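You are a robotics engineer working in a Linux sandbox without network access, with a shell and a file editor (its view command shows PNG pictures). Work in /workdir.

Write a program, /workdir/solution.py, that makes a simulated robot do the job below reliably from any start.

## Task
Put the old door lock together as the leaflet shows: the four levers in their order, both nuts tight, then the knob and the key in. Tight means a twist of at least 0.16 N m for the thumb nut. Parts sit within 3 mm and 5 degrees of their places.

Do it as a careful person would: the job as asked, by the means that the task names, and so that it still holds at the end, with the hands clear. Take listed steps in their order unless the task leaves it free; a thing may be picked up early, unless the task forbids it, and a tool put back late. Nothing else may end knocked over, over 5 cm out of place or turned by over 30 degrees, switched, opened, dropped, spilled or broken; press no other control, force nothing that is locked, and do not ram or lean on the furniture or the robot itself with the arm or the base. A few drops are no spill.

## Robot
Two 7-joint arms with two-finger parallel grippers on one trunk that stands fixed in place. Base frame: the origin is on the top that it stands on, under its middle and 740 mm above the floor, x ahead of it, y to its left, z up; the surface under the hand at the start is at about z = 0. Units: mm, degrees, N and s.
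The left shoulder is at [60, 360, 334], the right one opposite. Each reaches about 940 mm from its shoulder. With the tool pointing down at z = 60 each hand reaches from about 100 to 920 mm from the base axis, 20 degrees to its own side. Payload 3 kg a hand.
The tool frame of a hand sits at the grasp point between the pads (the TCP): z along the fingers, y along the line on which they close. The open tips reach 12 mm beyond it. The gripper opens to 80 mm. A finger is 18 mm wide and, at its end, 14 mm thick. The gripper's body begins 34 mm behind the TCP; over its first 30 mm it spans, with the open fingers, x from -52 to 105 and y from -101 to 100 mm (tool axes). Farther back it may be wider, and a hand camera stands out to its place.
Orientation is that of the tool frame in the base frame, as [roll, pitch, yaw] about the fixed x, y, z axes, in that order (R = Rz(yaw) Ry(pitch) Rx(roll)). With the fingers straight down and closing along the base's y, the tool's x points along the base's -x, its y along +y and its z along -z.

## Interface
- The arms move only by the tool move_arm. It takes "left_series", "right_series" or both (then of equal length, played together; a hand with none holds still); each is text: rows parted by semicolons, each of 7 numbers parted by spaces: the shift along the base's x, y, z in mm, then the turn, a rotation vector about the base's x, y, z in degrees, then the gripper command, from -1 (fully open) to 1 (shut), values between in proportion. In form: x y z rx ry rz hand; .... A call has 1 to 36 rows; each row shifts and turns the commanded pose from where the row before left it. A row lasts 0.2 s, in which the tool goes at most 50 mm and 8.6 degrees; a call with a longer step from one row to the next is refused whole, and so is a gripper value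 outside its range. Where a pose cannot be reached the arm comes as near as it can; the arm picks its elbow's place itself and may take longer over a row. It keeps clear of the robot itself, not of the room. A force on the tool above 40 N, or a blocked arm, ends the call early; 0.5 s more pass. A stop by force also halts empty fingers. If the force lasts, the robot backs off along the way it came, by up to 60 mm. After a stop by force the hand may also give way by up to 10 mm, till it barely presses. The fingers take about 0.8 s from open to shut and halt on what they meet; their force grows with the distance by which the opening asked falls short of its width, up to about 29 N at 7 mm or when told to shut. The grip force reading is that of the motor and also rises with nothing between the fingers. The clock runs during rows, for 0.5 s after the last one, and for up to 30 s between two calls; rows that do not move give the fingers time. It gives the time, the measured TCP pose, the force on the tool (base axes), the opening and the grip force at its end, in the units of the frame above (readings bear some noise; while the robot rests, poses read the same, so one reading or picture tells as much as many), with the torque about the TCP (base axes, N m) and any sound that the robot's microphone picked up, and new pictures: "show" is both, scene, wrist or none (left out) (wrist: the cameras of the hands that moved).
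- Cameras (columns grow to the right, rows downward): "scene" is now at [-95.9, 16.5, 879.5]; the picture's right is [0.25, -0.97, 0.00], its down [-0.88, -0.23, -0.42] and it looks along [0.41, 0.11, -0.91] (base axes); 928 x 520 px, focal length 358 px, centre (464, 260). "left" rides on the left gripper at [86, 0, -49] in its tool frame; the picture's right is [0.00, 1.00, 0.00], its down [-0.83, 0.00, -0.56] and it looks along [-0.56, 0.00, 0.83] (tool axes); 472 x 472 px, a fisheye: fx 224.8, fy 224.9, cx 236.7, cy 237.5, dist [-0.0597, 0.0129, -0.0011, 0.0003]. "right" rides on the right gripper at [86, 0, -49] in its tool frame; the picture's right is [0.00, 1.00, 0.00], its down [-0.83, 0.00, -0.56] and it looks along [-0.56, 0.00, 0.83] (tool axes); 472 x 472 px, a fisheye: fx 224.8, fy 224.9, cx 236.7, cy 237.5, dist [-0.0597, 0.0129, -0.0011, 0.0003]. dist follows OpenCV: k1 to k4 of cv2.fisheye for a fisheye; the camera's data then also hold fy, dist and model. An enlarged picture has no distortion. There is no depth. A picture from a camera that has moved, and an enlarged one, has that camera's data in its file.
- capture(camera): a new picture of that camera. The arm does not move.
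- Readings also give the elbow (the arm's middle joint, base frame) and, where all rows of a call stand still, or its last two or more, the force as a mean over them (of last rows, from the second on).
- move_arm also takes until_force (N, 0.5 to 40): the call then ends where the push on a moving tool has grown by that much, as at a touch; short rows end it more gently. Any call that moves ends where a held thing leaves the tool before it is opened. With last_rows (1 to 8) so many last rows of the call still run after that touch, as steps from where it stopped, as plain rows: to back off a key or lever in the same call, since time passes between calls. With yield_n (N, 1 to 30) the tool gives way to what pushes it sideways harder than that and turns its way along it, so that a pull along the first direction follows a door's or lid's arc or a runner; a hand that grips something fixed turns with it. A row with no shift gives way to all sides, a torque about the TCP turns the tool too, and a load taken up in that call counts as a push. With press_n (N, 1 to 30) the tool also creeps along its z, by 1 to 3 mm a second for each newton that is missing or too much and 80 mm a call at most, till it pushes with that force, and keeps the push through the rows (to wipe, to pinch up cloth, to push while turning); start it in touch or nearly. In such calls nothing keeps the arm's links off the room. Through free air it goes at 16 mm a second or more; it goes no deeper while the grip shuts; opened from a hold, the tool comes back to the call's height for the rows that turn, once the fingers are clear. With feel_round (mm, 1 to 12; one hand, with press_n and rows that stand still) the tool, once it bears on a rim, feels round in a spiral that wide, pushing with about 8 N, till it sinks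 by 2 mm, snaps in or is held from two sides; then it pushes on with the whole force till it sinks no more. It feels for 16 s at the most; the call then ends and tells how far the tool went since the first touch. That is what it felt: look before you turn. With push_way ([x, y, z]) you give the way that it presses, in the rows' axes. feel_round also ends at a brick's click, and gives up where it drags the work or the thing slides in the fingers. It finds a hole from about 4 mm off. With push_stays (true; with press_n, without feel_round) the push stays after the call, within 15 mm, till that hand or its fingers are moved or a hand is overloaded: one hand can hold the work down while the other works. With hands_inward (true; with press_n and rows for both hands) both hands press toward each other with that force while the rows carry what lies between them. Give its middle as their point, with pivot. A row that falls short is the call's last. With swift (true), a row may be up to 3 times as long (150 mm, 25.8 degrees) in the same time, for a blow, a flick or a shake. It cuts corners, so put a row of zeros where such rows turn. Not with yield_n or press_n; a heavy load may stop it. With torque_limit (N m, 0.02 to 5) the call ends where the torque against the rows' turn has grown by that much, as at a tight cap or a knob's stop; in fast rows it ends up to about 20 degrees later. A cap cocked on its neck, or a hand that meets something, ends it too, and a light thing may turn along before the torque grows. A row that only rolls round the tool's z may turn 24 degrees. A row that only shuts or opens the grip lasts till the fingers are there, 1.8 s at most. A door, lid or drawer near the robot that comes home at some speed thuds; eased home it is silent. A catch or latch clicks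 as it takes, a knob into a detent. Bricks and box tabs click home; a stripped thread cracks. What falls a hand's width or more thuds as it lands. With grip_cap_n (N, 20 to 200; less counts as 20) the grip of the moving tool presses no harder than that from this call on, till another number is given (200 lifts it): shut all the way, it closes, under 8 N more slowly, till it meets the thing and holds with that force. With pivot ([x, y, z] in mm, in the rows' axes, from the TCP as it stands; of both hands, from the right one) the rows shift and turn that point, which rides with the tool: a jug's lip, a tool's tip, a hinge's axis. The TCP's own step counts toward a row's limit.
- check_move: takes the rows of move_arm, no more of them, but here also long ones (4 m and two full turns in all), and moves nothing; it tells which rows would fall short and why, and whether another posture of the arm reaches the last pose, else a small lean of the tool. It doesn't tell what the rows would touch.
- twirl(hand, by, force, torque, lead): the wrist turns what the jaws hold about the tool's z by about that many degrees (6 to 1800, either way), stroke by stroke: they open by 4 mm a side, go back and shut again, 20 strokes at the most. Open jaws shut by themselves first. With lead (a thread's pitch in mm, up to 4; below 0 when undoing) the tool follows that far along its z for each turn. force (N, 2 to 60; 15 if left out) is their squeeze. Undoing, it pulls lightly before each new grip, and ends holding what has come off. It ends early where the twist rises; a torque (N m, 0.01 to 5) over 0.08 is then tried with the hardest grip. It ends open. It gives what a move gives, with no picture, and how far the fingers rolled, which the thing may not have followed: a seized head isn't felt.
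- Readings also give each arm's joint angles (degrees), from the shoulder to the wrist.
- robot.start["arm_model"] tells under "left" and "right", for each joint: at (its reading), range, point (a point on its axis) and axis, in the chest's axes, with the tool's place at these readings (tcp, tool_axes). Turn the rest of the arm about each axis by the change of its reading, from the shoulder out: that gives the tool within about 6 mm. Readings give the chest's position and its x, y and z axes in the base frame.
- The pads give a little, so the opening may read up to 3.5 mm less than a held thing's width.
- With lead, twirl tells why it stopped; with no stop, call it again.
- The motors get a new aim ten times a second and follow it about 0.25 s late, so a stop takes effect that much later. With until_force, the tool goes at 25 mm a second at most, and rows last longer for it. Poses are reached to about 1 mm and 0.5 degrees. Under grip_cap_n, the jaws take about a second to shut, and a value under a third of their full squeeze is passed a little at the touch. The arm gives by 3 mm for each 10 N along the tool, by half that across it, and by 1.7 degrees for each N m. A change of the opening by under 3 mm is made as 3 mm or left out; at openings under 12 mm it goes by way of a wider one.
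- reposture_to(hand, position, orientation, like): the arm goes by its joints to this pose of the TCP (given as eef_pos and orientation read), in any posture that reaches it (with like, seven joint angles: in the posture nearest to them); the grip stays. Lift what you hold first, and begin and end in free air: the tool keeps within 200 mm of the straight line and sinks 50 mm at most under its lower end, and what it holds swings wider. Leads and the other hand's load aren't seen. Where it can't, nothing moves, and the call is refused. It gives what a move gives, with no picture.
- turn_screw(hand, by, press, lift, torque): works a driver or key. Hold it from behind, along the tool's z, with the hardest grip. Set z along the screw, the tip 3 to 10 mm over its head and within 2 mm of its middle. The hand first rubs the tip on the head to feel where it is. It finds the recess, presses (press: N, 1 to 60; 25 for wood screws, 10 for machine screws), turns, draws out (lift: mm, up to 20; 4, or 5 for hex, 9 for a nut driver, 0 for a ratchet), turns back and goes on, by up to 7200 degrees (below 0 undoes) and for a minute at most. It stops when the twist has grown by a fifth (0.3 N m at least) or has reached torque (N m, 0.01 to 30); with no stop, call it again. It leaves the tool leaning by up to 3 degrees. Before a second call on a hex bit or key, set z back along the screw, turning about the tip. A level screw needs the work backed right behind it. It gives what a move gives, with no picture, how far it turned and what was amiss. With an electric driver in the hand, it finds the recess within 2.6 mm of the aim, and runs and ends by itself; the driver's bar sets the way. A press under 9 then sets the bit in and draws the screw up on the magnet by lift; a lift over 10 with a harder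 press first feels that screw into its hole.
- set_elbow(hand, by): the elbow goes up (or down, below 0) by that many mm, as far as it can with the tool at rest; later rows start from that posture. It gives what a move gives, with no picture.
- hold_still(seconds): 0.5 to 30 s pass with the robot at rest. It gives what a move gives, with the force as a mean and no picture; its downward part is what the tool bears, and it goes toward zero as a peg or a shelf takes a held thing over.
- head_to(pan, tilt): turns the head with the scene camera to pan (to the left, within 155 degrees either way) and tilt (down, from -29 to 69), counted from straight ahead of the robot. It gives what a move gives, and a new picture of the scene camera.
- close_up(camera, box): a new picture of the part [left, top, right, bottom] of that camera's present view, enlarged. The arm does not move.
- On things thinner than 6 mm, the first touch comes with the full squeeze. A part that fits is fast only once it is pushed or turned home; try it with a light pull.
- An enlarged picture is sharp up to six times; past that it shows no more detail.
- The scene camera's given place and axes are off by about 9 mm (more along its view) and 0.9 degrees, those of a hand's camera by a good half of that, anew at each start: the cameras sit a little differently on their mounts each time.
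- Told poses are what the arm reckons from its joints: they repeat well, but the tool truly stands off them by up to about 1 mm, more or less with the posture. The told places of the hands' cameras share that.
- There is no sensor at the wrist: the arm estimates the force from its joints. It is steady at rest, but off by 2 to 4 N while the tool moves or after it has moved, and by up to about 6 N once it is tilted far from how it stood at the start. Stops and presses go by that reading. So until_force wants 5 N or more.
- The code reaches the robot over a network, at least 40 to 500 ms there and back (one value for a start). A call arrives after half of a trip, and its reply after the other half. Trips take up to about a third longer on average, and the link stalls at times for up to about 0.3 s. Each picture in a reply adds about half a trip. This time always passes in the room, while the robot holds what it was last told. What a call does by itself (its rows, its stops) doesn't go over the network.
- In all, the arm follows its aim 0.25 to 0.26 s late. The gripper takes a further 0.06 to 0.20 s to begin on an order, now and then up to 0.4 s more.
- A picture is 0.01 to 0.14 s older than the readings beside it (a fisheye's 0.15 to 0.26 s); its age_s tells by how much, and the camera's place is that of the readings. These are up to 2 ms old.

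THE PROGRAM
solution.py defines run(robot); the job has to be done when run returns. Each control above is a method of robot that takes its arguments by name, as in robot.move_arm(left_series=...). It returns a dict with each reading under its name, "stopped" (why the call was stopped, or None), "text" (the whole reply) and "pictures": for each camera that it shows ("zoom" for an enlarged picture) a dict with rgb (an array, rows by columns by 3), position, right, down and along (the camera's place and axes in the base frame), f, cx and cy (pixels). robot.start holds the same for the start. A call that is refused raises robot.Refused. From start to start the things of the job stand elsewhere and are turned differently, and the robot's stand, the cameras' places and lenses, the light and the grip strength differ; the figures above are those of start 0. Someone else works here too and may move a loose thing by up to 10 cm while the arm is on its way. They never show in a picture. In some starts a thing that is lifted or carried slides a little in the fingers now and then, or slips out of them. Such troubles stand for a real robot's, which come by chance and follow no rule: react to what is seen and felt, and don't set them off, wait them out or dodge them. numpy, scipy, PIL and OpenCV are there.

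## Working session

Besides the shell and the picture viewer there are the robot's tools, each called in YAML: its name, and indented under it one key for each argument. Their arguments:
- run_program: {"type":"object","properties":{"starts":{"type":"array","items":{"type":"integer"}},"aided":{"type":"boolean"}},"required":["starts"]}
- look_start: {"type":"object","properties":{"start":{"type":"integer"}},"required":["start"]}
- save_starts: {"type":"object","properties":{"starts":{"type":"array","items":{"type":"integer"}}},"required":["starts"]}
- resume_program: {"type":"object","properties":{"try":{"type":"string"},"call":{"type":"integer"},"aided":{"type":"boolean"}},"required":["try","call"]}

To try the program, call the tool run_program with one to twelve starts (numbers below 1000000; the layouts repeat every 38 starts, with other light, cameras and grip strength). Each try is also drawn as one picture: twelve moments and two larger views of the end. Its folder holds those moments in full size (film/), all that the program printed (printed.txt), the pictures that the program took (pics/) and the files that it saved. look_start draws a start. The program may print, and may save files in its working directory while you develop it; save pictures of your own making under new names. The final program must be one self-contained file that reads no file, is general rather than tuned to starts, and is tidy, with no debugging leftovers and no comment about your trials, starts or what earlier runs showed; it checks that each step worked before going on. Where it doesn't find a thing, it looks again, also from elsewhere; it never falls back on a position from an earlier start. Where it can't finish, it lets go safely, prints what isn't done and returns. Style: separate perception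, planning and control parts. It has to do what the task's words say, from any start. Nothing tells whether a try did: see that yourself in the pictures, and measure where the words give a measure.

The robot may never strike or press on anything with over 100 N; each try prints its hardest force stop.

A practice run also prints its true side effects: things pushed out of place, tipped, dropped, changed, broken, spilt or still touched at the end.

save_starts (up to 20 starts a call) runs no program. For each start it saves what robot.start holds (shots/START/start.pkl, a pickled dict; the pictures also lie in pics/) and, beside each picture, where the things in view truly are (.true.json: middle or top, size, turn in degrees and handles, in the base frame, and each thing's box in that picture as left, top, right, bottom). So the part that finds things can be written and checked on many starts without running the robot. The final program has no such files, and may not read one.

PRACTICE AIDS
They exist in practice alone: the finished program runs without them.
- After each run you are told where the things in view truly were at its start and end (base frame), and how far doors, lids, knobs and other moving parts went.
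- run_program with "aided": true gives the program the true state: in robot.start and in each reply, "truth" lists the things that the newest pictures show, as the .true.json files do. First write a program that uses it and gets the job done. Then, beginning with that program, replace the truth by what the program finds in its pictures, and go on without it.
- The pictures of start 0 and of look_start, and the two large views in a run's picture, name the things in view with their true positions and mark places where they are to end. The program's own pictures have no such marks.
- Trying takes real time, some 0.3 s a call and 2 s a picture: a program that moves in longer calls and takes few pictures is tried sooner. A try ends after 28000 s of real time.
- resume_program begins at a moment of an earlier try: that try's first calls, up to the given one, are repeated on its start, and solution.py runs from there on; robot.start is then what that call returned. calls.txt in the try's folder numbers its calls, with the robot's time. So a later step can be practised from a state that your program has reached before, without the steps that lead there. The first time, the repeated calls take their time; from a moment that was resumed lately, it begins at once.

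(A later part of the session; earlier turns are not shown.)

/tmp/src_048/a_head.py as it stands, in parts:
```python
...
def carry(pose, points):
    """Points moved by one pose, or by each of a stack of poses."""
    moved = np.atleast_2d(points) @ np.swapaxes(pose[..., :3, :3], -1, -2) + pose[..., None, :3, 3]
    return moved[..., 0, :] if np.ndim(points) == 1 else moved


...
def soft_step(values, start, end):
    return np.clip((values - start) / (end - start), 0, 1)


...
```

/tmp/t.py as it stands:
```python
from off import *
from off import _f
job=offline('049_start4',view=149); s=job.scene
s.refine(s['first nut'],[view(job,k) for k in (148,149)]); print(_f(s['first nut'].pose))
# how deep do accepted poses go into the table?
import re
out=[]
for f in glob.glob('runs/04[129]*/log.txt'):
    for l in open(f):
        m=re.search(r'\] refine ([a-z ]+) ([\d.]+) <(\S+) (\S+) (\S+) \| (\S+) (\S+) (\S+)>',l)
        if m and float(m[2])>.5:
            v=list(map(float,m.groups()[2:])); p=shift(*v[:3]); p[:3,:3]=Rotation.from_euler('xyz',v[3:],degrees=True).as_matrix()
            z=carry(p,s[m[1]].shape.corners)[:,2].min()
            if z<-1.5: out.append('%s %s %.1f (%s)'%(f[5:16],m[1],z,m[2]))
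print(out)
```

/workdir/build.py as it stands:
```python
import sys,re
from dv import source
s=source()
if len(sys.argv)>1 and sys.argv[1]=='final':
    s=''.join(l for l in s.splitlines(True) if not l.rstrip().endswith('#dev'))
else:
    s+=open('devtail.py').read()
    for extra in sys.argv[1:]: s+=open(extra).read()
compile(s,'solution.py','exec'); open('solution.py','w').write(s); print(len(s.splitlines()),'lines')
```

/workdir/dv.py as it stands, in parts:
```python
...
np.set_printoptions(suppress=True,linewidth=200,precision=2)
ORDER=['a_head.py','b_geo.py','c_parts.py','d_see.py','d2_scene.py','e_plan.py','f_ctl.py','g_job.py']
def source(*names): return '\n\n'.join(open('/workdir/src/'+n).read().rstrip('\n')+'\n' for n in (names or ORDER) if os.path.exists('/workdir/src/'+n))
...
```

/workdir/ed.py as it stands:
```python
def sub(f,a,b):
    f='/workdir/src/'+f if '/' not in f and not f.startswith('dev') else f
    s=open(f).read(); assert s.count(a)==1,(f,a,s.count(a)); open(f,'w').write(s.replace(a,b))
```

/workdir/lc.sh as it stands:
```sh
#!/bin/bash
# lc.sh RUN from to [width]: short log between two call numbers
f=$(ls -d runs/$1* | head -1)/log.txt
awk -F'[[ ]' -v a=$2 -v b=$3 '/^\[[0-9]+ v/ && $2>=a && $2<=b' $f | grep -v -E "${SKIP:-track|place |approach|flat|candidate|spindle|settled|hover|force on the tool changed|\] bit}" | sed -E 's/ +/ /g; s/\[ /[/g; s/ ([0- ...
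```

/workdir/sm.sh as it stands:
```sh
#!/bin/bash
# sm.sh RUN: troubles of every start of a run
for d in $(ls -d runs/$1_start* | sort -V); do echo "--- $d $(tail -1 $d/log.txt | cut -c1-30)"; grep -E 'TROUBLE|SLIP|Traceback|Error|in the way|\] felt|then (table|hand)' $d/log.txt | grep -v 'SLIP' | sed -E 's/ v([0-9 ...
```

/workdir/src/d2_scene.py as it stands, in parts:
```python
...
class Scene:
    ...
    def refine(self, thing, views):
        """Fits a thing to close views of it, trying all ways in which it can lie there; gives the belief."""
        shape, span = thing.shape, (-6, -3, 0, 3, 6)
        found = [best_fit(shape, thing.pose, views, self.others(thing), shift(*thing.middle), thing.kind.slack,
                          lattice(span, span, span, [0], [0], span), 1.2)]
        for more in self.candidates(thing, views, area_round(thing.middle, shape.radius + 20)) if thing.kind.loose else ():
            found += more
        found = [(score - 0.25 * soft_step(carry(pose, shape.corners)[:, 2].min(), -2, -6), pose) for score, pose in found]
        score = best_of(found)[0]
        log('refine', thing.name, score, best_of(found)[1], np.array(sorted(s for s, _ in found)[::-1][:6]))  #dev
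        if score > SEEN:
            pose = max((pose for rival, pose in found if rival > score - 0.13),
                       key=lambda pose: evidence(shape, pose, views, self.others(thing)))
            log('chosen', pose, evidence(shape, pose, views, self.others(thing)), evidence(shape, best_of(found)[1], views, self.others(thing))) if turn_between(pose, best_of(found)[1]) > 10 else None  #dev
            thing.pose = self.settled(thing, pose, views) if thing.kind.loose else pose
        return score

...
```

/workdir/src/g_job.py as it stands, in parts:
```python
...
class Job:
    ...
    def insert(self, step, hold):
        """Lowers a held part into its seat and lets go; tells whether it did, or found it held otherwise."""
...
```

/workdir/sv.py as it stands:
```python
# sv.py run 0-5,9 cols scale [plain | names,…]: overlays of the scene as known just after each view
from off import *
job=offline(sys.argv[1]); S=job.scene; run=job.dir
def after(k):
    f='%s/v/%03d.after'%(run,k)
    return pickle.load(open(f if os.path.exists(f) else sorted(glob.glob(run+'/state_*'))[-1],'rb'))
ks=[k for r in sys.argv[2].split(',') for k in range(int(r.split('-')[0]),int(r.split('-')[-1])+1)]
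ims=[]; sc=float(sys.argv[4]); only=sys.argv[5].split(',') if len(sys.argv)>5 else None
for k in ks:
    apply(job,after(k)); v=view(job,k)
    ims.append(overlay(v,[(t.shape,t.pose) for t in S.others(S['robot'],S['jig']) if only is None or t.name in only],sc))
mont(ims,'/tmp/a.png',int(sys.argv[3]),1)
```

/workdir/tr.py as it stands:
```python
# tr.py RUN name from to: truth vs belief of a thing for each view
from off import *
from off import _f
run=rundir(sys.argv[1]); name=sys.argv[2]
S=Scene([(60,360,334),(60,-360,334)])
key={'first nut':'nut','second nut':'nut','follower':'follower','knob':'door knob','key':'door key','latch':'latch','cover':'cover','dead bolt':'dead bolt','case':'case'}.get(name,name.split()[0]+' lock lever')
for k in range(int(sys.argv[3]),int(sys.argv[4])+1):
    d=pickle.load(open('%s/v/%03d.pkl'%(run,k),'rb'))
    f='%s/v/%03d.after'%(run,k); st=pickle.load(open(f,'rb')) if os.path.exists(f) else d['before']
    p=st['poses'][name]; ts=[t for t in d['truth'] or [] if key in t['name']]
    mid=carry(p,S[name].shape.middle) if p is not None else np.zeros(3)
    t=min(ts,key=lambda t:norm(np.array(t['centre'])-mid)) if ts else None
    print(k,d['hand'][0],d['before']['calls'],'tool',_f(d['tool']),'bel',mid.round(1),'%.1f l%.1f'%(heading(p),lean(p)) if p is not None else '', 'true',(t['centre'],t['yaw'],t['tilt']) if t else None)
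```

```bash
cd /workdir && cat > /tmp/e.py <<'EOF'
import sys; sys.path.insert(0,'/workdir')
from ed import sub
sub('d2_scene.py','''        found = [(score - 0.25 * soft_step(carry(pose, shape.corners)[:, 2].min(), -2, -6), pose) for score, pose in found]
''','')
sub('d2_scene.py','''            pose = max((pose for rival, pose in found if rival > score - 0.13),
''','''            sunk = soft_step(carry(np.array([pose for _, pose in found]), shape.corners)[..., 2].min(1), -2, -6)
            merits = np.array([rival for rival, _ in found]) - 0.25 * sunk
            pose = max((found[k][1] for k in np.flatnonzero(merits > merits.max() - 0.12)),
''')
EOF
python3 /tmp/e.py; python3 build.py; sed -i '/^# how deep/,$d' /tmp/t.py; OPENBLAS_NUM_THREADS=1 python3 /tmp/t.py 2>&1 | grep -v Gimbal; SKIP="track|approach|place|flat|candidate" ./lc.sh 049_start18 432 545 150 | head -40
```

```text
2722 lines
refine first nut 0.81 <369.4 71.4 -3.6 | -0.0 -0.1 3.6> [0.81 0.78 0.77 0.69 0.69 0.69]
chosen <369.4 71.4 15.4 | -179.9 -0.0 55.2> 89.87 71.90
flat? 0.72 0.75 <369.5 71.5 15.0 | -180.0 0.0 56.1>
<369.5 71.5 15.0 | 180.0 0.0 56.1>
[436 v169] TROUBLE the first nut is no longer where it was 
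[444 v171] refine first nut 0.04 <190.6 -199.5 -2.9 | -1.4 -0.9 19.4> [0.04]
[452 v175] refine first nut 0.82 <219.8 -130.2 -0.2 | 0.1 0.7 30.7> [0.82 0.8
[452 v175] sits? first nut [-135.81 -87.39 -37.88 0.03 0.25 -8.22]
[452 v175] sits? first nut [-135.81 -87.39 -37.88 0.03 0.25 -8.22]
[452 v175] plan first nut seat left <0 0 17.2 | -180 0 -180> 0.18 0.20
[467 v177] gap 24.30 24.60
[469 v178] then seat <0.9 -0 15.7 | -179.9 0.1 180> <355.8 -42.8 42.2 | 0.2 0.1 -120.1>
[476 v182] aim [-0.62 -0.27 -21.17 0.29 -0.13 0.01] grip <0.8 -0 15.8 | -179.8 -0 -179.6>
[482 v182] settled [-0.32 0.03 -14.47 0.29 -0.13 0.01]
[482 v182] ===== hover first nut (477 MB)
[483 v182] stopped move_arm stopped in row 8 (left hand): the force on the tool changed by as much as was asked
[483 v182] press [-0.18 0.37 4.17 0.29 0.14 -0. ] [-1, 0, 0.6]
[484 v182] twirl 720 0.25 None 720.00 <354.6 -42 57.7 | 178.9 -0.4 59.6>
[486 v182] twirl 720 0.25 None 720.00 <354.9 -41.5 53.2 | -179.7 0 59>
[488 v182] twirl 720 0.25 None 720.00 <354.8 -41.9 53.1 | -179.2 0.2 58.4>
[490 v182] stopped twirl the twist at the wrist rose to the torque asked for
[490 v182] twirl 720 0.25 the twist at the wrist rose to the torque asked for 11.00 <355.7 -41.7 54.6 | -179.9 -0 34.1>
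[493 v184] sits? first nut [0.64 0.14 0.6 -0.67 0.61 0.9 ]
[493 v184] ===== second nut (477 MB)
[498 v185] socket 0.95 <0.2 0.7 0.2 | 0.1 -0.1 1>
[498 v185] sits? second nut [-118.05 -230.69 -37.09 0.18 0.73 -8.14]
[498 v185] sits? second nut [-118.05 -230.69 -37.09 0.18 0.73 -8.14]
[498 v185] plan second nut table left <3.9 0 16.2 | 180 30 0> 9.49 12.08
[512 v187] gap 24.00 24.60
[514 v188] then table <1.4 0.1 15.8 | 179.9 30.5 -0.1> <470 180 5 | 0 0 60>
[517 v189] then table <1.4 0.1 15.8 | 179.9 30.5 -0.1> <570 200 5 | 0 0 60>
[523 v191] stopped move_arm stopped in row 7 (left hand): the force on the tool changed by as much as was asked
[523 v191] set down True <569.6 199.7 0.5 | -0 -0.2 59.9>
[531 v193] refine second nut 0.91 <569.6 200 0.8 | -0.2 0.2 60.6> [0.91 0.88
[531 v193] chosen <569.6 200 0.8 | -0.1 -0 10.1> 95.21 94.09
[531 v193] sits? second nut [253.45 355.75 -37.09 0.06 0.75 10.15]
[531 v193] sits? second nut [253.45 355.75 -37.09 0.06 0.75 10.15]
[531 v193] plan second nut seat left <0 0 17.2 | 180 0 60> 0.77 1.46
[541 v195] gap 23.70 24.60
[543 v196] then seat <-0.5 -0.9 17.1 | -179.8 -0.6 59.2> <316.2 -155.7 41.4 | -0.6 0.5 120>
```

run_program:
  starts: [19,20,22,23,24,25]
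  aided: true

```text
start 19: the program ran to its end; ended at 1824 s after 752 calls; force stops 0; side effects: none; picture: runs/050_start19/film.png
truly, at the start (base frame, mm): dead bolt middle [499.0, 318.0, 8.0], turned -164.0 degrees; brass lock lever middle [316.0, 447.0, 16.0], turned -17.0 degrees; steel lock lever middle [286.0, 352.0, 16.0], turned -17.0 degrees; copper lock lever middle [331.0, 495.0, 16.0], turned -17.0 degrees; black lock lever middle [301.0, 399.0, 16.0], turned -17.0 degrees; latch bolt middle [172.0, 2.0, 6.0], turned 137.0 degrees; brass follower middle [255.0, 15.0, 11.0], turned 19.0 degrees; lock cover middle [136.0, -113.0, 9.0], turned -73.0 degrees; white door knob middle [440.0, -149.0, 33.0], turned -43.0 degrees; iron door key middle [418.0, -289.0, 43.0], turned -82.0 degrees; thumb nut middle [303.0, -164.0, 8.0], turned 20.0 degrees; thumb nut middle [275.0, -253.0, 8.0], turned 50.0 degrees; leaflet middle [620.0, -22.0, 133.0], turned -100.0 degrees; lock case middle [350.0, 50.0, 30.0], turned -90.0 degrees; knob block middle [411.0, -241.0, 13.0], turned -82.0 degrees; lock parts board middle [296.0, 375.0, 8.0], turned -107.0 degrees
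truly, at the end (base frame, mm): dead bolt middle [328.0, 89.0, 24.0], turned -90.0 degrees; brass lock lever middle [328.0, 69.0, 20.0], turned -90.0 degrees; steel lock lever middle [328.0, 69.0, 23.0], turned -90.0 degrees; copper lock lever middle [327.0, 69.0, 25.0], turned -90.0 degrees; black lock lever middle [328.0, 69.0, 28.0], turned -90.0 degrees; brass follower middle [350.0, 10.0, 27.0], turned 90.0 degrees; lock cover middle [350.0, 51.0, 43.0], turned -90.0 degrees; white door knob middle [350.0, 10.0, 53.0], turned 180.0 degrees; iron door key middle [355.0, 77.0, 54.0], turned -90.0 degrees; thumb nut middle [355.0, 109.0, 45.0], turned -132.0 degrees; thumb nut middle [315.0, -5.0, 45.0], turned 6.0 degrees

start 20: the program ran to its end; ended at 1918 s after 602 calls; force stops 0; side effects: none; picture: runs/050_start20/film.png
truly, at the start (base frame, mm): dead bolt middle [224.0, 205.0, 8.0], turned -38.0 degrees; brass lock lever middle [361.0, 454.0, 16.0], turned -5.0 degrees; steel lock lever middle [351.0, 354.0, 16.0], turned -5.0 degrees; copper lock lever middle [365.0, 503.0, 16.0], turned -5.0 degrees; black lock lever middle [355.0, 404.0, 16.0], turned -5.0 degrees; latch bolt middle [289.0, 400.0, 15.0], turned 49.0 degrees; brass follower middle [451.0, -13.0, 11.0], turned 42.0 degrees; lock cover middle [300.0, -177.0, 9.0], turned -97.0 degrees; white door knob middle [118.0, -64.0, 33.0], turned 139.0 degrees; iron door key middle [441.0, -236.0, 43.0], turned -88.0 degrees; thumb nut middle [229.0, 88.0, 8.0], turned 71.0 degrees; thumb nut middle [328.0, -369.0, 8.0], turned -58.0 degrees; leaflet middle [617.0, -19.0, 133.0], turned -81.0 degrees; knob block middle [439.0, -188.0, 13.0], turned -88.0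 degrees; lock case middle [350.0, 50.0, 30.0], turned -90.0 degrees; lock parts board middle [355.0, 378.0, 8.0], turned -95.0 degrees
truly, at the end (base frame, mm): dead bolt middle [327.0, 87.0, 24.0], turned -89.0 degrees; brass lock lever middle [327.0, 69.0, 20.0], turned -90.0 degrees; steel lock lever middle [327.0, 69.0, 23.0], turned -90.0 degrees; copper lock lever middle [328.0, 68.0, 25.0], turned -90.0 degrees; black lock lever middle [328.0, 68.0, 28.0], turned -90.0 degrees; latch bolt middle [682.0, 274.0, 6.0], turned -116.0 degrees; brass follower middle [350.0, 10.0, 27.0], turned 90.0 degrees; lock cover middle [300.0, -177.0, 9.0], turned -97.0 degrees; white door knob middle [118.0, -64.0, 33.0], turned 139.0 degrees; iron door key middle [441.0, -236.0, 43.0], turned -88.0 degrees; thumb nut middle [229.0, 88.0, 8.0], turned 71.0 degrees; thumb nut middle [328.0, -369.0, 8.0], turned -58.0 degrees
Stopped, because the latch does not come to its place (there is no way to grip the latch). Not done: latch, cover, first nut, second nut, knob, key.

start 22: the program ran to its end; ended at 1617 s after 625 calls; force stops 0; side effects: none; picture: runs/050_start22/film.png
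truly, at the start (base frame, mm): dead bolt middle [180.0, 62.0, 8.0], turned 129.0 degrees; brass lock lever middle [343.0, 304.0, 16.0], turned -6.0 degrees; steel lock lever middle [332.0, 204.0, 16.0], turned -6.0 degrees; copper lock lever middle [348.0, 353.0, 16.0], turned -6.0 degrees; black lock lever middle [338.0, 254.0, 16.0], turned -6.0 degrees; latch bolt middle [286.0, 188.0, 17.0], turned 111.0 degrees; brass follower middle [447.0, -253.0, 11.0], turned 123.0 degrees; lock cover middle [261.0, -379.0, 9.0], turned -12.0 degrees; white door knob middle [181.0, -73.0, 33.0], turned -136.0 degrees; iron door key middle [447.0, -441.0, 43.0], turned -72.0 degrees; thumb nut middle [428.0, -518.0, 8.0], turned 97.0 degrees; thumb nut middle [297.0, -254.0, 8.0], turned 147.0 degrees; knob block middle [433.0, -394.0, 13.0], turned -72.0 degrees; leaflet middle [613.0, -72.0, 133.0], turned -93.0 degrees; lock case middle [350.0, -100.0, 30.0], turned -90.0 degrees; lock parts board middle [337.0, 229.0, 8.0], turned -96.0 degrees
truly, at the end (base frame, mm): dead bolt middle [327.0, -61.0, 24.0], turned -90.0 degrees; brass lock lever middle [327.0, -81.0, 20.0], turned -89.0 degrees; steel lock lever middle [328.0, -80.0, 23.0], turned -90.0 degrees; copper lock lever middle [328.0, -80.0, 25.0], turned -90.0 degrees; black lock lever middle [328.0, -81.0, 28.0], turned -90.0 degrees; latch bolt middle [373.0, -83.0, 22.0], turned -90.0 degrees; brass follower middle [349.0, -139.0, 27.0], turned 90.0 degrees; lock cover middle [349.0, -99.0, 43.0], turned -90.0 degrees; white door knob middle [349.0, -138.0, 53.0], turned 180.0 degrees; iron door key middle [354.0, -71.0, 54.0], turned -89.0 degrees; thumb nut middle [315.0, -155.0, 45.0], turned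 100.0 degrees; thumb nut middle [355.0, -41.0, 45.0], turned -12.0 degrees

start 23: the program ran to its end; ended at 1518 s after 593 calls; force stops 0; side effects: none; picture: runs/050_start23/film.png
truly, at the start (base frame, mm): dead bolt middle [470.0, 342.0, 13.0], turned 129.0 degrees; brass lock lever middle [367.0, 364.0, 16.0], turned -16.0 degrees; steel lock lever middle [340.0, 268.0, 16.0], turned -16.0 degrees; copper lock lever middle [381.0, 412.0, 16.0], turned -16.0 degrees; black lock lever middle [353.0, 316.0, 16.0], turned -16.0 degrees; latch bolt middle [188.0, 37.0, 6.0], turned -121.0 degrees; brass follower middle [204.0, 221.0, 11.0], turned 152.0 degrees; lock cover middle [252.0, -327.0, 9.0], turned -110.0 degrees; white door knob middle [476.0, -474.0, 33.0], turned -110.0 degrees; iron door key middle [409.0, -329.0, 43.0], turned -84.0 degrees; thumb nut middle [455.0, -166.0, 8.0], turned -60.0 degrees; thumb nut middle [275.0, -183.0, 8.0], turned 55.0 degrees; leaflet middle [603.0, -10.0, 133.0], turned -92.0 degrees; lock case middle [350.0, -50.0, 30.0], turned -90.0 degrees; lock parts board middle [348.0, 292.0, 8.0], turned -106.0 degrees; knob block middle [404.0, -281.0, 13.0], turned -84.0 degrees
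truly, at the end (base frame, mm): dead bolt middle [327.0, -12.0, 24.0], turned -90.0 degrees; brass lock lever middle [327.0, -31.0, 20.0], turned -89.0 degrees; steel lock lever middle [327.0, -31.0, 23.0], turned -90.0 degrees; copper lock lever middle [328.0, -31.0, 25.0], turned -90.0 degrees; black lock lever middle [327.0, -31.0, 28.0], turned -90.0 degrees; brass follower middle [349.0, -90.0, 27.0], turned 87.0 degrees; lock cover middle [350.0, -50.0, 43.0], turned -90.0 degrees; white door knob middle [349.0, -90.0, 53.0], turned 177.0 degrees; iron door key middle [355.0, -22.0, 54.0], turned -90.0 degrees; thumb nut middle [315.0, -106.0, 45.0], turned 80.0 degrees; thumb nut middle [355.0, 8.0, 45.0], turned -67.0 degrees

start 24: the program ran to its end; ended at 1671 s after 623 calls; force stops 0; side effects: none; picture: runs/050_start24/film.png
truly, at the start (base frame, mm): dead bolt middle [287.0, 399.0, 26.0], turned 129.0 degrees; brass lock lever middle [269.0, 360.0, 16.0], turned -6.0 degrees; steel lock lever middle [258.0, 260.0, 16.0], turned -6.0 degrees; copper lock lever middle [274.0, 409.0, 16.0], turned -6.0 degrees; black lock lever middle [264.0, 310.0, 16.0], turned -6.0 degrees; latch bolt middle [523.0, 265.0, 6.0], turned 178.0 degrees; brass follower middle [440.0, 140.0, 11.0], turned -106.0 degrees; lock cover middle [279.0, -224.0, 9.0], turned 88.0 degrees; white door knob middle [84.0, -148.0, 33.0], turned 5.0 degrees; iron door key middle [464.0, -281.0, 43.0], turned -85.0 degrees; thumb nut middle [146.0, -223.0, 8.0], turned 83.0 degrees; thumb nut middle [471.0, -60.0, 8.0], turned 29.0 degrees; leaflet middle [634.0, -30.0, 133.0], turned -84.0 degrees; knob block middle [459.0, -233.0, 13.0], turned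 -85.0 degrees; lock case middle [350.0, 0.0, 30.0], turned -90.0 degrees; lock parts board middle [263.0, 285.0, 8.0], turned -96.0 degrees
truly, at the end (base frame, mm): dead bolt middle [328.0, 39.0, 24.0], turned -90.0 degrees; brass lock lever middle [328.0, 19.0, 20.0], turned -90.0 degrees; steel lock lever middle [328.0, 20.0, 23.0], turned -90.0 degrees; copper lock lever middle [327.0, 20.0, 25.0], turned -89.0 degrees; black lock lever middle [328.0, 19.0, 28.0], turned -90.0 degrees; latch bolt middle [374.0, 16.0, 22.0], turned -90.0 degrees; brass follower middle [350.0, -39.0, 27.0], turned 92.0 degrees; lock cover middle [350.0, 1.0, 43.0], turned -90.0 degrees; white door knob middle [350.0, -39.0, 53.0], turned -89.0 degrees; iron door key middle [355.0, 28.0, 54.0], turned -90.0 degrees; thumb nut middle [355.0, 59.0, 45.0], turned -82.0 degrees; thumb nut middle [316.0, -55.0, 45.0], turned 22.0 degrees

start 25: the program ran to its end; ended at 1538 s after 554 calls; force stops 0; side effects: none; picture: runs/050_start25/film.png
truly, at the start (base frame, mm): dead bolt middle [311.0, 254.0, 24.0], turned 123.0 degrees; brass lock lever middle [275.0, 268.0, 16.0], turned -2.0 degrees; steel lock lever middle [271.0, 168.0, 16.0], turned -2.0 degrees; copper lock lever middle [276.0, 318.0, 16.0], turned -2.0 degrees; black lock lever middle [273.0, 218.0, 16.0], turned -2.0 degrees; latch bolt middle [234.0, 128.0, 18.0], turned -44.0 degrees; brass follower middle [423.0, 132.0, 11.0], turned -111.0 degrees; white door knob middle [263.0, -270.0, 33.0], turned 122.0 degrees; iron door key middle [364.0, -396.0, 43.0], turned -122.0 degrees; thumb nut middle [194.0, -221.0, 8.0], turned -166.0 degrees; thumb nut middle [418.0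, -474.0, 8.0], turned -143.0 degrees; leaflet middle [620.0, -152.0, 133.0], turned -90.0 degrees; lock case middle [350.0, -100.0, 30.0], turned -90.0 degrees; knob block middle [390.0, -355.0, 13.0], turned -122.0 degrees
truly, at the end (base frame, mm): dead bolt middle [328.0, -63.0, 24.0], turned -90.0 degrees; brass lock lever middle [328.0, -82.0, 20.0], turned -89.0 degrees; steel lock lever middle [328.0, -82.0, 23.0], turned -90.0 degrees; copper lock lever middle [329.0, -82.0, 25.0], turned -90.0 degrees; black lock lever middle [328.0, -82.0, 28.0], turned -90.0 degrees; latch bolt middle [374.0, -84.0, 22.0], turned -90.0 degrees; brass follower middle [350.0, -141.0, 27.0], turned 89.0 degrees; lock cover middle [350.0, -101.0, 43.0], turned -90.0 degrees; white door knob middle [351.0, -140.0, 53.0], turned 89.0 degrees; iron door key middle [355.0, -73.0, 54.0], turned -89.0 degrees; thumb nut middle [316.0, -156.0, 45.0], turned 60.0 degrees; thumb nut middle [356.0, -43.0, 45.0], turned -67.0 degrees
```

```bash
cd /workdir; python3 fin.py 050; ./sm.sh 050 | cut -c1-900; grep -h "latch miss" runs/050*/log.txt | cut -d']' -f2 | tr '\n' ' '
```

```text
050_start19 dea 0/0/0 bra 1/0/0 ste 1/0/0 cop 1/0/0 bla 1/0/0 lat 1/0/0 fol 1/0/0 cov 0/0/0 kno 1/0/0 key 2/0/0 [45.0, 45.0]
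050_start20 dea 1/1/0 bra 0/0/0 ste 0/0/0 cop 1/0/0 bla 1/0/0 lat 373/-26/180! fol 1/0/0 cov 235/-7/0! kno 243/-41/0! key 326/2/0! [8.0, 8.0]
050_start22 dea 0/0/0 bra 1/1/0 ste 1/0/0 cop 1/0/0 bla 1/0/0 lat 0/0/0 fol 0/0/0 cov 0/0/0 kno 1/0/0 key 0/1/0 [45.0, 45.0]
050_start23 dea 0/0/0 bra 0/1/0 ste 0/0/0 cop 1/0/0 bla 0/0/0 lat 1/0/0 fol 0/-3/0 cov 1/0/0 kno 0/-3/0 key 1/0/0 [45.0, 45.0]
050_start24 dea 0/0/0 bra 1/0/0 ste 0/0/0 cop 1/1/0 bla 1/0/0 lat 1/0/0 fol 0/2/0 cov 0/0/0 kno 0/1/0 key 1/0/0 [45.0, 45.0]
050_start25 dea 0/0/0 bra 0/1/0 ste 0/0/0 cop 1/0/0 bla 0/0/0 lat 1/0/0 fol 0/-1/0 cov 0/0/0 kno 1/-1/0 key 0/1/0 [45.0, 45.0]
--- runs/050_start19 [751 v247 2825s] ===== end (47
[469 v158] ! the knob slipped out of the fingers ;[492 v165] then table;[520 v172] then table;[542 v178] ! the knob slipped out of the fingers ;[589 v203] then table;

--- runs/050_start20 [602 v252 2335s] ===== end (49
[160 v63] felt [-0.48 -1.72 1.03 1.65 -0.46 -0.6 ] [-1.5, -1.6, 3.2];[164 v65] in the way latch;[175 v67] ! the latch slipped out of the fingers ;[337 v119] then table;[363 v126] ! the latch slipped out of the fingers ;[375 v130] ! there is no way to grip the latch ;[381 v132] ! there is no way to grip the latch ;[412 v154] ! there is no way to grip the latch ;[418 v156] ! there is no way to grip the latch ;[424 v158] ! there is no way to grip the latch ;[430 v160] ! there is no way to grip the latch ;[436 v162] ! there is no way to grip the latch ;[467 v184] ! there is no way to grip the latch ;[473 v186] ! there is no way to grip the latch ;[479 v188] ! there is no way to grip the latch ;[485 v190] ! there is no way to grip the latch ;[491 v192] ! there is no way to grip the latch ;[522 v214] ! there is no way to grip the latch ;[528 v216] ! there is no way to grip the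 latch ;[534 v218

--- runs/050_start22 [624 v201 2572s] ===== end (48
[176 v72] felt [-0.47 -0.4 6.24 -0.01 0.02 0.2 ] [-0.6, -0.4, 1.4];[377 v136] felt [-0.74 0.96 -1.11 -0.22 0.77 -0.08] [0.6, -0.9, -2.3];[443 v151] ! the second nut slipped out of the fingers ;[465 v158] then table;[466 v158] ! the second nut slipped out of the fingers ;[486 v165] then table;[531 v176] felt [-0.18 0.5 5.63 -0.06 -0.05 0.1 ] [-2.6, -0.7, -0.5];

--- runs/050_start23 [593 v198 2227s] ===== end (47
[317 v111] ! the latch is no longer where it was ;[344 v120] then table;[459 v157] felt [-0.86 0.62 4.64 0.04 -0.15 -0.1 ] [-0.9, -0.6, -1.7];[506 v173] felt [-0.03 0.46 4.59 0.07 0. -0.5 ] [0.6, 0.2, 1.1];

--- runs/050_start24 [619 v213 2325s] ===== end (47
[268 v112] felt [-0.32 -0.31 1.59 0.46 -0.28 -0.13] [0.9, 1.6, 1.3];[423 v161] then table;[502 v182] felt [-1.78 -0.76 3.98 0.17 -0.08 0.11] [0.4, 1.7, -0.4];

--- runs/050_start25 [548 v189 2215s] ===== end (48
[422 v153] then table;

 latch miss 0.30  latch miss -0.17  latch miss -0.17  latch miss 0.38  latch miss -0.59 
```

```bash
cd /workdir && SKIP="track|approach|place|flat|candidate|sits" ./lc.sh 050_start20 160 378 170 | grep -i "latch\|then\|gap\|set down" | head -50; python3 tr.py 050_start20 latch 119 130 | cut -c1-200; python3 sv.py 050_start20 118-131 7 0.55 latch > /dev/null
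```

```text
[164 v65] in the way latch
[164 v65] plan latch table left <49.6 0 15 | 180 -30 180> 6.28 8.29
[174 v67] gap 7.50 7.50
[175 v67] SLIP the latch slipped out of the fingers stopped in row 4 (left hand): the held thing left the tool
[175 v67] TROUBLE the latch slipped out of the fingers 
[191 v71] gap 18.70 20
[193 v72] then seat <6 -0 10 | 179.8 -14.6 -180> <327.6 69.1 25.2 | 0.1 -0.1 -89.9>
[222 v80] gap 18.70 20
[224 v81] then seat <5.8 -0 11.5 | 180 -14.7 179.8> <327.5 69 24.8 | 0.1 -0 -90>
[250 v89] gap 18.70 20
[252 v90] then seat <7 -0 13 | -179.9 -14.9 -179.8> <327.6 68.8 27.2 | 0.1 -0 -90.1>
[275 v98] gap 18.70 20
[277 v99] then seat <7.1 0 11 | 180 -15.1 -179.9> <327.6 68.7 30.1 | -0 0 -90.1>
[301 v107] gap 15.60 18.10
[303 v108] then seat <0.1 -0 22.7 | -179.7 1 156.8> <349.6 9.4 16.8 | -0.1 0.1 89.9>
[316 v114] ===== latch (499 MB)
[322 v116] refine latch 0.75 <280.1 405.5 5.6 | -3.7 -4.8 54.4> [0.75 0.7
[322 v116] plan latch table left <49.6 0 15 | 180 -30 180> 6.40 8.65
[335 v118] gap 7.10 7.50
[337 v119] then table <49.3 0.1 16.9 | 179.5 -29.3 -179.2> <566.5 462 5 | 0 0 60>
[343 v121] set down True <567.5 461.8 0.7 | -0.4 0.2 59.9>
[349 v123] refine latch 0.70 <566.8 460.9 0.5 | -3.7 0.1 59.9> [0.7 0.7
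[349 v123] plan latch seat left <6 0 13.3 | 180 0 180> 0.47 1.94
[360 v125] gap 7.50 7.50
[362 v126] then seat <6.1 -0.1 13 | -179.9 0.1 -179.8> <377.6 66 16.4 | 0.1 -0.1 -90.1>
[363 v126] SLIP the latch slipped out of the fingers stopped (left hand): the held thing left the tool
[363 v126] TROUBLE the latch slipped out of the fingers 
[375 v130] refine latch 0.73 <678.5 276.2 12.1 | -179.2 0.2 -116.1> [0.73 0.73
[375 v130] TROUBLE there is no way to grip the latch 
119 l 340 tool <590.9 505.0 87.6 | 179.4 -29.1 -119.2> bel [570.2 460.8  76.8] 60.0 l0.9 true ([570.0, 461.0, 76.0], 60.0, 2)
120 l 341 tool <590.9 505.0 87.6 | 179.4 -29.1 -119.2> bel [570.2 460.8  76.8] 60.0 l0.9 true ([570.0, 461.0, 76.0], 60.0, 2)
121 l 347 tool <576.0 463.6 140.7 | -179.8 -17.3 -150.2> bel [570.9 459.8   6.6] 59.9 l0.4 true ([570.0, 459.0, 6.0], 60.0, 0)
122 l 349 tool <555.0 488.6 136.4 | 179.8 0.2 120.0> bel [570.  459.2   5.9] 59.8 l0.0 true ([570.0, 459.0, 6.0], 60.0, 0)
123 l 353 tool <569.9 465.9 78.3 | 179.8 0.0 -120.2> bel [570.  459.3   5.9] 59.9 l0.0 true ([570.0, 459.0, 6.0], 60.0, 0)
124 l 355 tool <569.6 466.9 35.2 | 179.8 0.0 -120.2> bel [570.  459.4   5.9] 59.9 l0.0 true ([570.0, 459.0, 6.0], 60.0, 0)
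125 l 362 tool <569.2 466.3 78.3 | -179.5 0.0 -119.7> bel [569.6 459.1  71.2] 60.1 l0.4 true ([570.0, 459.0, 70.0], 60.0, 0)
126 l 366 tool <614.4 257.5 262.7 | 179.9 0.2 119.8> bel [0. 0. 0.]  true ([682.0, 274.0, 6.0], -116.0, 180)
127 l 369 tool <522.4 252.2 221.0 | 179.9 0.2 180.0> bel [676.4 276.8   6.4] -117.4 l22.2 true ([682.0, 274.0, 6.0], -116.0, 180)
128 l 372 tool <608.0 393.0 139.4 | 179.9 -17.0 -59.9> bel [676.4 276.8   6.4] -117.4 l22.2 true ([682.0, 274.0, 6.0], -116.0, 180)
129 l 375 tool <644.0 333.0 123.6 | -180.0 15.1 119.8> bel [682.1 274.2   5.9] -116.2 l180.0 true ([682.0, 274.0, 6.0], -116.0, 180)
130 l 378 tool <614.1 390.5 139.3 | 179.9 -16.9 -59.8> bel [682.1 274.2   5.9] -116.2 l180.0 true ([682.0, 274.0, 6.0], -116.0, 180)
```

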